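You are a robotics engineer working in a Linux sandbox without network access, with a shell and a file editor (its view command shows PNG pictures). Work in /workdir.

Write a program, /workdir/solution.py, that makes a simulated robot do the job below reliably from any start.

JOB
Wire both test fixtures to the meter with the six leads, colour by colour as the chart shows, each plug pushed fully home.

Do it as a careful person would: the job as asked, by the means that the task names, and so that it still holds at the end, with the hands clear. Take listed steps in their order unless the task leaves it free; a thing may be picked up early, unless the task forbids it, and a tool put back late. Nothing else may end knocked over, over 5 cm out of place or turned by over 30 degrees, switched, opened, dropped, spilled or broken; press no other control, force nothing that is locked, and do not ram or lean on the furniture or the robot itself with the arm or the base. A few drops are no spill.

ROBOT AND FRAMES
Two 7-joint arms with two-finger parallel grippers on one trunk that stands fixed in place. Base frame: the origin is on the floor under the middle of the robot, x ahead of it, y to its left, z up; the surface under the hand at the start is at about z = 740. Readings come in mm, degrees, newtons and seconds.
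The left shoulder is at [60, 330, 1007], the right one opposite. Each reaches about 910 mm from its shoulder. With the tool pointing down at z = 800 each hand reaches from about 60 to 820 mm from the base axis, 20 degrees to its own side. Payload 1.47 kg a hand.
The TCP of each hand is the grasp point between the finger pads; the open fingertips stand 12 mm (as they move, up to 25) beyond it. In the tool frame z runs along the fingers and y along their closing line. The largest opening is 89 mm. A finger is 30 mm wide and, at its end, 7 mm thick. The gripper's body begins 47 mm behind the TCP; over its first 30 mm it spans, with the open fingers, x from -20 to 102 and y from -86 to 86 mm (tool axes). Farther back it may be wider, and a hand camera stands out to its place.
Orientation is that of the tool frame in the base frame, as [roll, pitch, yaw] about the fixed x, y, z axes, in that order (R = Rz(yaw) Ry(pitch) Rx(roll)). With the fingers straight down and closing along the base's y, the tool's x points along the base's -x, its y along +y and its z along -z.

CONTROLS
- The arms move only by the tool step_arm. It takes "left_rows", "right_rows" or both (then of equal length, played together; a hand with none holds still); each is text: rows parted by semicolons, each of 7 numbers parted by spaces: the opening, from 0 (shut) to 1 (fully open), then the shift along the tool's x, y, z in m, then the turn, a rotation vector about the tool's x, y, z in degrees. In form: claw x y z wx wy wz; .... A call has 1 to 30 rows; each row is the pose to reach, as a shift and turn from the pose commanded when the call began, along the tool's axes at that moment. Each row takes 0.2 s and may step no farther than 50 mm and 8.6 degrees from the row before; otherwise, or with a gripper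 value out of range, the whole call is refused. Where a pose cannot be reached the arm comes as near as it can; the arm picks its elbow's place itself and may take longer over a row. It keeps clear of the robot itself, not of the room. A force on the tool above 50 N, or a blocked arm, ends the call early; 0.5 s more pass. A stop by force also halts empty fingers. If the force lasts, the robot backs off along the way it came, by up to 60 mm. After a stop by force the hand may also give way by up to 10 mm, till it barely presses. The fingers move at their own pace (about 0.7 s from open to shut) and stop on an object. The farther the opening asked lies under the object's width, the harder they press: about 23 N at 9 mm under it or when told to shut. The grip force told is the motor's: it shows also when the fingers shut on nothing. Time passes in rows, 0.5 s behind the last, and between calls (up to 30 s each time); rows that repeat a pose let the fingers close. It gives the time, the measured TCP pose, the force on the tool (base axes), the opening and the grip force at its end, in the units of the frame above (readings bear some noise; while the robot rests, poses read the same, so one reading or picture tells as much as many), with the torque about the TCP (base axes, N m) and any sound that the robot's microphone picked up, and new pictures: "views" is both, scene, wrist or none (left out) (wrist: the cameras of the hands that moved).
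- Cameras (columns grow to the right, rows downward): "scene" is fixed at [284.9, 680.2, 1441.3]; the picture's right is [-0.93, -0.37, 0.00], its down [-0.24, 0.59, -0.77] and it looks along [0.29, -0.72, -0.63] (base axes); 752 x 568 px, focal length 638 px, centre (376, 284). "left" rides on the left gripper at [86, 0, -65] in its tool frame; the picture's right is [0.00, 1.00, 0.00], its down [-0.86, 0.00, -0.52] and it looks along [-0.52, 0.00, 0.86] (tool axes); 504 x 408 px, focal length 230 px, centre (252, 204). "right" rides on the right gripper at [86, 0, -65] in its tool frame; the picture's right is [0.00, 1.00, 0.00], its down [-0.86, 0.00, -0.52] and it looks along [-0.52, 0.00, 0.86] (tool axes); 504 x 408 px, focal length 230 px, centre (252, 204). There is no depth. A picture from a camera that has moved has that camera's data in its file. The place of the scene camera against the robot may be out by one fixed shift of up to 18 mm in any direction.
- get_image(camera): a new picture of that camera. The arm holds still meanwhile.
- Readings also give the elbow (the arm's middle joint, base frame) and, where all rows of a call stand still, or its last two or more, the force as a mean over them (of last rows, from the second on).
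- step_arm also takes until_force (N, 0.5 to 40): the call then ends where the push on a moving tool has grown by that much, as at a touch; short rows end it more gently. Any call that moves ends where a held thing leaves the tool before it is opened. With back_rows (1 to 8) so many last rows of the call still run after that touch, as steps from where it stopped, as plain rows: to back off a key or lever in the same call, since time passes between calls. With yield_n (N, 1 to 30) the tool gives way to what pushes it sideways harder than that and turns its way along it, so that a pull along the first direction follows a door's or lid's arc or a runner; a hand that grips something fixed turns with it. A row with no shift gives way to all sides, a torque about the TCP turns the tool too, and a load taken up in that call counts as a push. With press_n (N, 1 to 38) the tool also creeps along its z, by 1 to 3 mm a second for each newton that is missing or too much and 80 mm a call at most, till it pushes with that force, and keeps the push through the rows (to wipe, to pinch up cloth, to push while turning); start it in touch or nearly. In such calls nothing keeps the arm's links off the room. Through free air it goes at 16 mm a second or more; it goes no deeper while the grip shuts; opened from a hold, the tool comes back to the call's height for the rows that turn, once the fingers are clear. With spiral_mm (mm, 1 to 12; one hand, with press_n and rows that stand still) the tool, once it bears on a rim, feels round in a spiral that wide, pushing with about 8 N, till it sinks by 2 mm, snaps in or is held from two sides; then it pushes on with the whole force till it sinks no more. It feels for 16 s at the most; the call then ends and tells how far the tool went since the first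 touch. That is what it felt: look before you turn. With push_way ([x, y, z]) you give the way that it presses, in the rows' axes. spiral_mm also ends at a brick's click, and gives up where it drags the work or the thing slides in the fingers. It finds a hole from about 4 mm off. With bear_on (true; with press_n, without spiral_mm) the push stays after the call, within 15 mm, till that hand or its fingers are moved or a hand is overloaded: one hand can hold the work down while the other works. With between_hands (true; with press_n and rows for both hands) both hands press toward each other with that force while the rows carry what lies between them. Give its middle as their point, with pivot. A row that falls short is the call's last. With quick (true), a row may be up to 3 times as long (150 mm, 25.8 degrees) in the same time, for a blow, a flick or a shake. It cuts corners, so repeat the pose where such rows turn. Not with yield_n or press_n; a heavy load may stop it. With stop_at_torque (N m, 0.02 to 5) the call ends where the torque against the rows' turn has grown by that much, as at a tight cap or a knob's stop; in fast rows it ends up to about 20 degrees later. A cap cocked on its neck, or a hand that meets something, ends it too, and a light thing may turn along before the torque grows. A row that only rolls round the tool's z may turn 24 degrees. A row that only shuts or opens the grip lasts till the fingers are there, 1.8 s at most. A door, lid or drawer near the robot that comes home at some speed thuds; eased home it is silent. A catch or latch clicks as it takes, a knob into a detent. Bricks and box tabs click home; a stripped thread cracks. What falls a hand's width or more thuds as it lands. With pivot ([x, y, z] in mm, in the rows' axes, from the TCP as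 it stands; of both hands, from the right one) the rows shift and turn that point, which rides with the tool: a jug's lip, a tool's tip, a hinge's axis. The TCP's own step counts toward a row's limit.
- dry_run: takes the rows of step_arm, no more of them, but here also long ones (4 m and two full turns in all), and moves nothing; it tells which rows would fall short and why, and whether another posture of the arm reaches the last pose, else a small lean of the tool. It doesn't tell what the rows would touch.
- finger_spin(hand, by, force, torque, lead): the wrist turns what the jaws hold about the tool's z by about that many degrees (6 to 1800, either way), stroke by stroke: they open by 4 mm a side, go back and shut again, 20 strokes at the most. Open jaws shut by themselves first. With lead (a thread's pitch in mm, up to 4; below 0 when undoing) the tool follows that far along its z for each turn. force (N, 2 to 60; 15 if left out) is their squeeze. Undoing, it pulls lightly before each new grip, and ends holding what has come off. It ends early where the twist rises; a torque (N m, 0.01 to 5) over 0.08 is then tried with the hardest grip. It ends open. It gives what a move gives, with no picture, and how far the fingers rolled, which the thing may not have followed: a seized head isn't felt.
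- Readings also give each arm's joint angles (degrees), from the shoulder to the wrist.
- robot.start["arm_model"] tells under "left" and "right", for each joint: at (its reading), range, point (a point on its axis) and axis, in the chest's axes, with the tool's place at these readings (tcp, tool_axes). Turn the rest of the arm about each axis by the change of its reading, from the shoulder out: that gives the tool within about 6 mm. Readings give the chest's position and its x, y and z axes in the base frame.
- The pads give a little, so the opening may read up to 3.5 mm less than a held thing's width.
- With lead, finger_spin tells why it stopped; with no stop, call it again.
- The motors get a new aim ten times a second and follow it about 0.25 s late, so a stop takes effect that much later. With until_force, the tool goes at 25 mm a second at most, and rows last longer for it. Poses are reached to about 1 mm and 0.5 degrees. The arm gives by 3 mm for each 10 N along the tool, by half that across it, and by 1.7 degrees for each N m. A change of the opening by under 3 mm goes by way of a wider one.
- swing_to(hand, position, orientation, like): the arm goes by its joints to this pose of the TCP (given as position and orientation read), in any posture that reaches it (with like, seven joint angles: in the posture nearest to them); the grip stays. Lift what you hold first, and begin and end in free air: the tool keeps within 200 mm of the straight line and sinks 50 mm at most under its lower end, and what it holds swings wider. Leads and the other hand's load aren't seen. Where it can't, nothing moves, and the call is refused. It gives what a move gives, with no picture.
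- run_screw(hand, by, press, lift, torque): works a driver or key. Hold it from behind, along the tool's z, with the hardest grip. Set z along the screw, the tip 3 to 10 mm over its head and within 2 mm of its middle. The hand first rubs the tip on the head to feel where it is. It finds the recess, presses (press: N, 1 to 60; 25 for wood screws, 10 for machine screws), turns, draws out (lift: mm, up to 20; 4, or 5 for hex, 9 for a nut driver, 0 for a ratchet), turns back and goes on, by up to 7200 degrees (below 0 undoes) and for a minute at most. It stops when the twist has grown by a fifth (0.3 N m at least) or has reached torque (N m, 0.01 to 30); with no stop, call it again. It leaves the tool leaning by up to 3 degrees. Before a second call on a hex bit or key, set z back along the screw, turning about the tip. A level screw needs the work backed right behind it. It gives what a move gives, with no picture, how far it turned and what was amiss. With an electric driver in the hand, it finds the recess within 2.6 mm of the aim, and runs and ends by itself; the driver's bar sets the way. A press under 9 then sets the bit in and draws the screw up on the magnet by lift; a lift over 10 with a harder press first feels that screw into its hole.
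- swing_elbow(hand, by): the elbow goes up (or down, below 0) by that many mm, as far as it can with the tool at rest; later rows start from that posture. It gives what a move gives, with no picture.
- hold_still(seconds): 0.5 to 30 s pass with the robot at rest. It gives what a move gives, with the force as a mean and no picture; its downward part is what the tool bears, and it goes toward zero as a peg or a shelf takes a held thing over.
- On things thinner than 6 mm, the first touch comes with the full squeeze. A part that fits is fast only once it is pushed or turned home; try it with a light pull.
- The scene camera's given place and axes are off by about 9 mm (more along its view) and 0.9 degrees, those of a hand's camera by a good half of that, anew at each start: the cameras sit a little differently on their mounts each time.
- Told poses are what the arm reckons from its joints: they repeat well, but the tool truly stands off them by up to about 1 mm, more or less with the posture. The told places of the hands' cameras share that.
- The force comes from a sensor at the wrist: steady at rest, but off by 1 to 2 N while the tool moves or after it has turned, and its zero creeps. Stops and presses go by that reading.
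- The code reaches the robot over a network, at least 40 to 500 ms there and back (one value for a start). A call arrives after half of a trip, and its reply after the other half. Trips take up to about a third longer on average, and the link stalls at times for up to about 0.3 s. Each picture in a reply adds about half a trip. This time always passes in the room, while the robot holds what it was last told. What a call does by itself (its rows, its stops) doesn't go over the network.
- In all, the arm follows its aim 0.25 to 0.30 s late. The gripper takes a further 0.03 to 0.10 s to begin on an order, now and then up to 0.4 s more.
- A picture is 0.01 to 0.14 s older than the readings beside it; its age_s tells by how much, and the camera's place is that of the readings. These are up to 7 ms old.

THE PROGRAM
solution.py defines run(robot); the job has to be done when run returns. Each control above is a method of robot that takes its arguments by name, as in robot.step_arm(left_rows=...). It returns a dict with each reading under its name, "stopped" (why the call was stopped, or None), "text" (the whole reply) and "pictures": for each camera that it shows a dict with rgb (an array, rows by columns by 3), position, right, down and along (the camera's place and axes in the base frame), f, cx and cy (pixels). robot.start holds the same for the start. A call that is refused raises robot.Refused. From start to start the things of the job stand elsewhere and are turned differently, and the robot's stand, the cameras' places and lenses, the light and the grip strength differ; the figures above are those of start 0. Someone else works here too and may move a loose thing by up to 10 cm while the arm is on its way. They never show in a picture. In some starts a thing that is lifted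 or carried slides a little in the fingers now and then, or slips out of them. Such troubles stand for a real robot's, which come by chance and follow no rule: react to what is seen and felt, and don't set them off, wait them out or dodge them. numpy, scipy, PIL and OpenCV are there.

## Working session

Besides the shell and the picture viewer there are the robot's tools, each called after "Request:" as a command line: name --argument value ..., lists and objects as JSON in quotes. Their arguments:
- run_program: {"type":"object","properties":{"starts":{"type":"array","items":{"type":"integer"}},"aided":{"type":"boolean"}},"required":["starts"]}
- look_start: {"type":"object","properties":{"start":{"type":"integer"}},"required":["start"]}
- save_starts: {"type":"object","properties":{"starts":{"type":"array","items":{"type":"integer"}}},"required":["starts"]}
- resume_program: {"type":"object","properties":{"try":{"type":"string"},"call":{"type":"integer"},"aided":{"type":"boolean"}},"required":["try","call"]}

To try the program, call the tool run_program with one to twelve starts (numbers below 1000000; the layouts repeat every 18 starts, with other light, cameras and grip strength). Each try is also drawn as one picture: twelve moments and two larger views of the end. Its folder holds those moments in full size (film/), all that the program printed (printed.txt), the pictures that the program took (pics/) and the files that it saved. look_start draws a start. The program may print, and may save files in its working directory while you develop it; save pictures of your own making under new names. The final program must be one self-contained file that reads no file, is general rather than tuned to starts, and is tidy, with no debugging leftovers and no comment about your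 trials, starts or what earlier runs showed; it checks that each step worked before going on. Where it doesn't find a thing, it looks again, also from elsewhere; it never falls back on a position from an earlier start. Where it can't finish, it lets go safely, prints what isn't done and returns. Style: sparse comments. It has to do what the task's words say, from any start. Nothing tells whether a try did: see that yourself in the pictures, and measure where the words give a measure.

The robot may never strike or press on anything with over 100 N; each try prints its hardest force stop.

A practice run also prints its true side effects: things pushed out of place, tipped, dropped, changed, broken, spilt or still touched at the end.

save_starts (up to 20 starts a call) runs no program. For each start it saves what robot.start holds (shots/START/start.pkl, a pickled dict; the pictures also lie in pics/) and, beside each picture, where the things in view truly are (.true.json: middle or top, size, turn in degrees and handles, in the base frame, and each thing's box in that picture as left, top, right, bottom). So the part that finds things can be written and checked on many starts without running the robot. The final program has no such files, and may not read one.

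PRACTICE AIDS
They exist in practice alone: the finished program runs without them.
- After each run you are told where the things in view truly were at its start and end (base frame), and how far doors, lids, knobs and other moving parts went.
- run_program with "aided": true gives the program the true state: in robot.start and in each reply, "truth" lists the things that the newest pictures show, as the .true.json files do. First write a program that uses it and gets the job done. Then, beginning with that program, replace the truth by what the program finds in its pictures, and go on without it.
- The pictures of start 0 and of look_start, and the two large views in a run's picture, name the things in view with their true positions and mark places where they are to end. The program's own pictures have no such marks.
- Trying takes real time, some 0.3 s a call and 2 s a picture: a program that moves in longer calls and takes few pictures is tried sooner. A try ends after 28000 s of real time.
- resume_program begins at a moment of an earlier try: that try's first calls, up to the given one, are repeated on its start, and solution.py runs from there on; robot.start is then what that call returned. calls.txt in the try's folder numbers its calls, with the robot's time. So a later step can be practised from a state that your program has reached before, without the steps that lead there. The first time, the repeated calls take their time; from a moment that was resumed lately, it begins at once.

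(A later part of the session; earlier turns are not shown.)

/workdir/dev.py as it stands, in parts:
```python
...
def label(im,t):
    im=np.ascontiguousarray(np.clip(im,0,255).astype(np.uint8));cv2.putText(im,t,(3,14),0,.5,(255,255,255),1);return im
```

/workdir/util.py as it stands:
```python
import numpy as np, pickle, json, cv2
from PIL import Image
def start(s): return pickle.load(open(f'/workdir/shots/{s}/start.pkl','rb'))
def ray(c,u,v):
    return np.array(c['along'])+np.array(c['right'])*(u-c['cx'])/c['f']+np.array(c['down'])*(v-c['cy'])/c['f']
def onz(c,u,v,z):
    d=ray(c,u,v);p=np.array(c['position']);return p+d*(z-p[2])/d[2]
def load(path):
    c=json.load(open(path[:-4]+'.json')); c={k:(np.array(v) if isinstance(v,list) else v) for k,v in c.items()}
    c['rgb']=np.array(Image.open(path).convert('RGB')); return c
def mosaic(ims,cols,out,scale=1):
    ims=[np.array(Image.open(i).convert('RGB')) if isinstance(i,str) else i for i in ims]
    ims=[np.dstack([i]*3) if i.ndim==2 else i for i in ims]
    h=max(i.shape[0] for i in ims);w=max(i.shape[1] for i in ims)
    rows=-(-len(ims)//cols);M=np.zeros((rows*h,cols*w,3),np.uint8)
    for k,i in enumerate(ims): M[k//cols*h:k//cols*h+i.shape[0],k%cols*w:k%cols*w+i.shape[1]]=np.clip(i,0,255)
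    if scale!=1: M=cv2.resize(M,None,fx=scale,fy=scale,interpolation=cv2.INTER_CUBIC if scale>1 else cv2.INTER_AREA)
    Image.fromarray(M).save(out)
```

View /workdir/tmp/a.png

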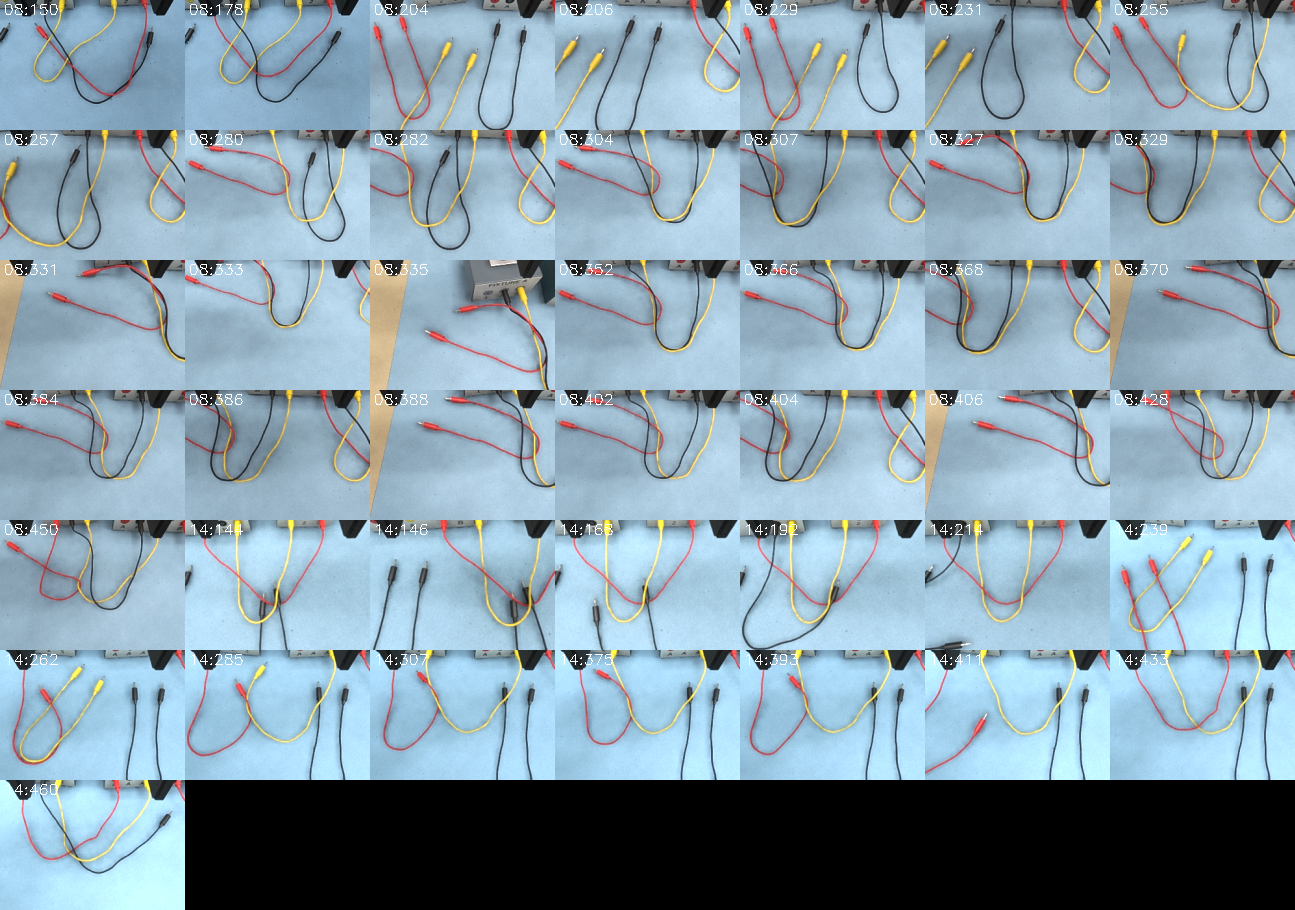

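```bash
cd /workdir && python3 - <<'E'
from dev import *
ims=[]
for f in sorted(glob.glob('runs/043_start18014/pics/*t.png')):
    if 307<int(os.path.basename(f)[:3])<393:
        ims.append(label(cv2.resize(cv2.imread(f)[::-1,::-1,::-1][60:330,112:392],None,fx=.8,fy=.8,interpolation=cv2.INTER_AREA)*1.2,os.path.basename(f)[:3]))
mosaic(ims,6,'tmp/a.png',1)
E
```

```text
(no output)
```

View /workdir/tmp/a.png

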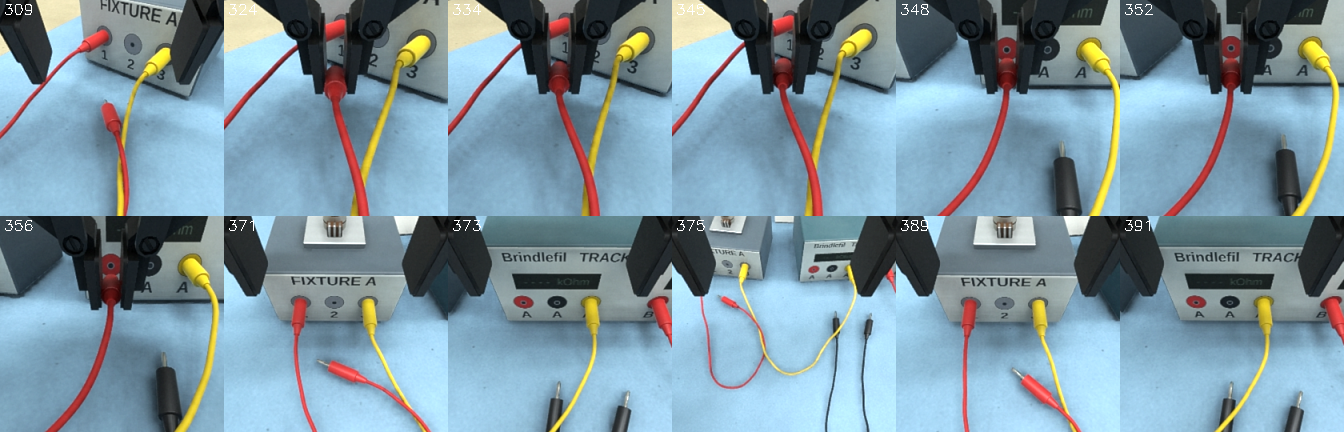

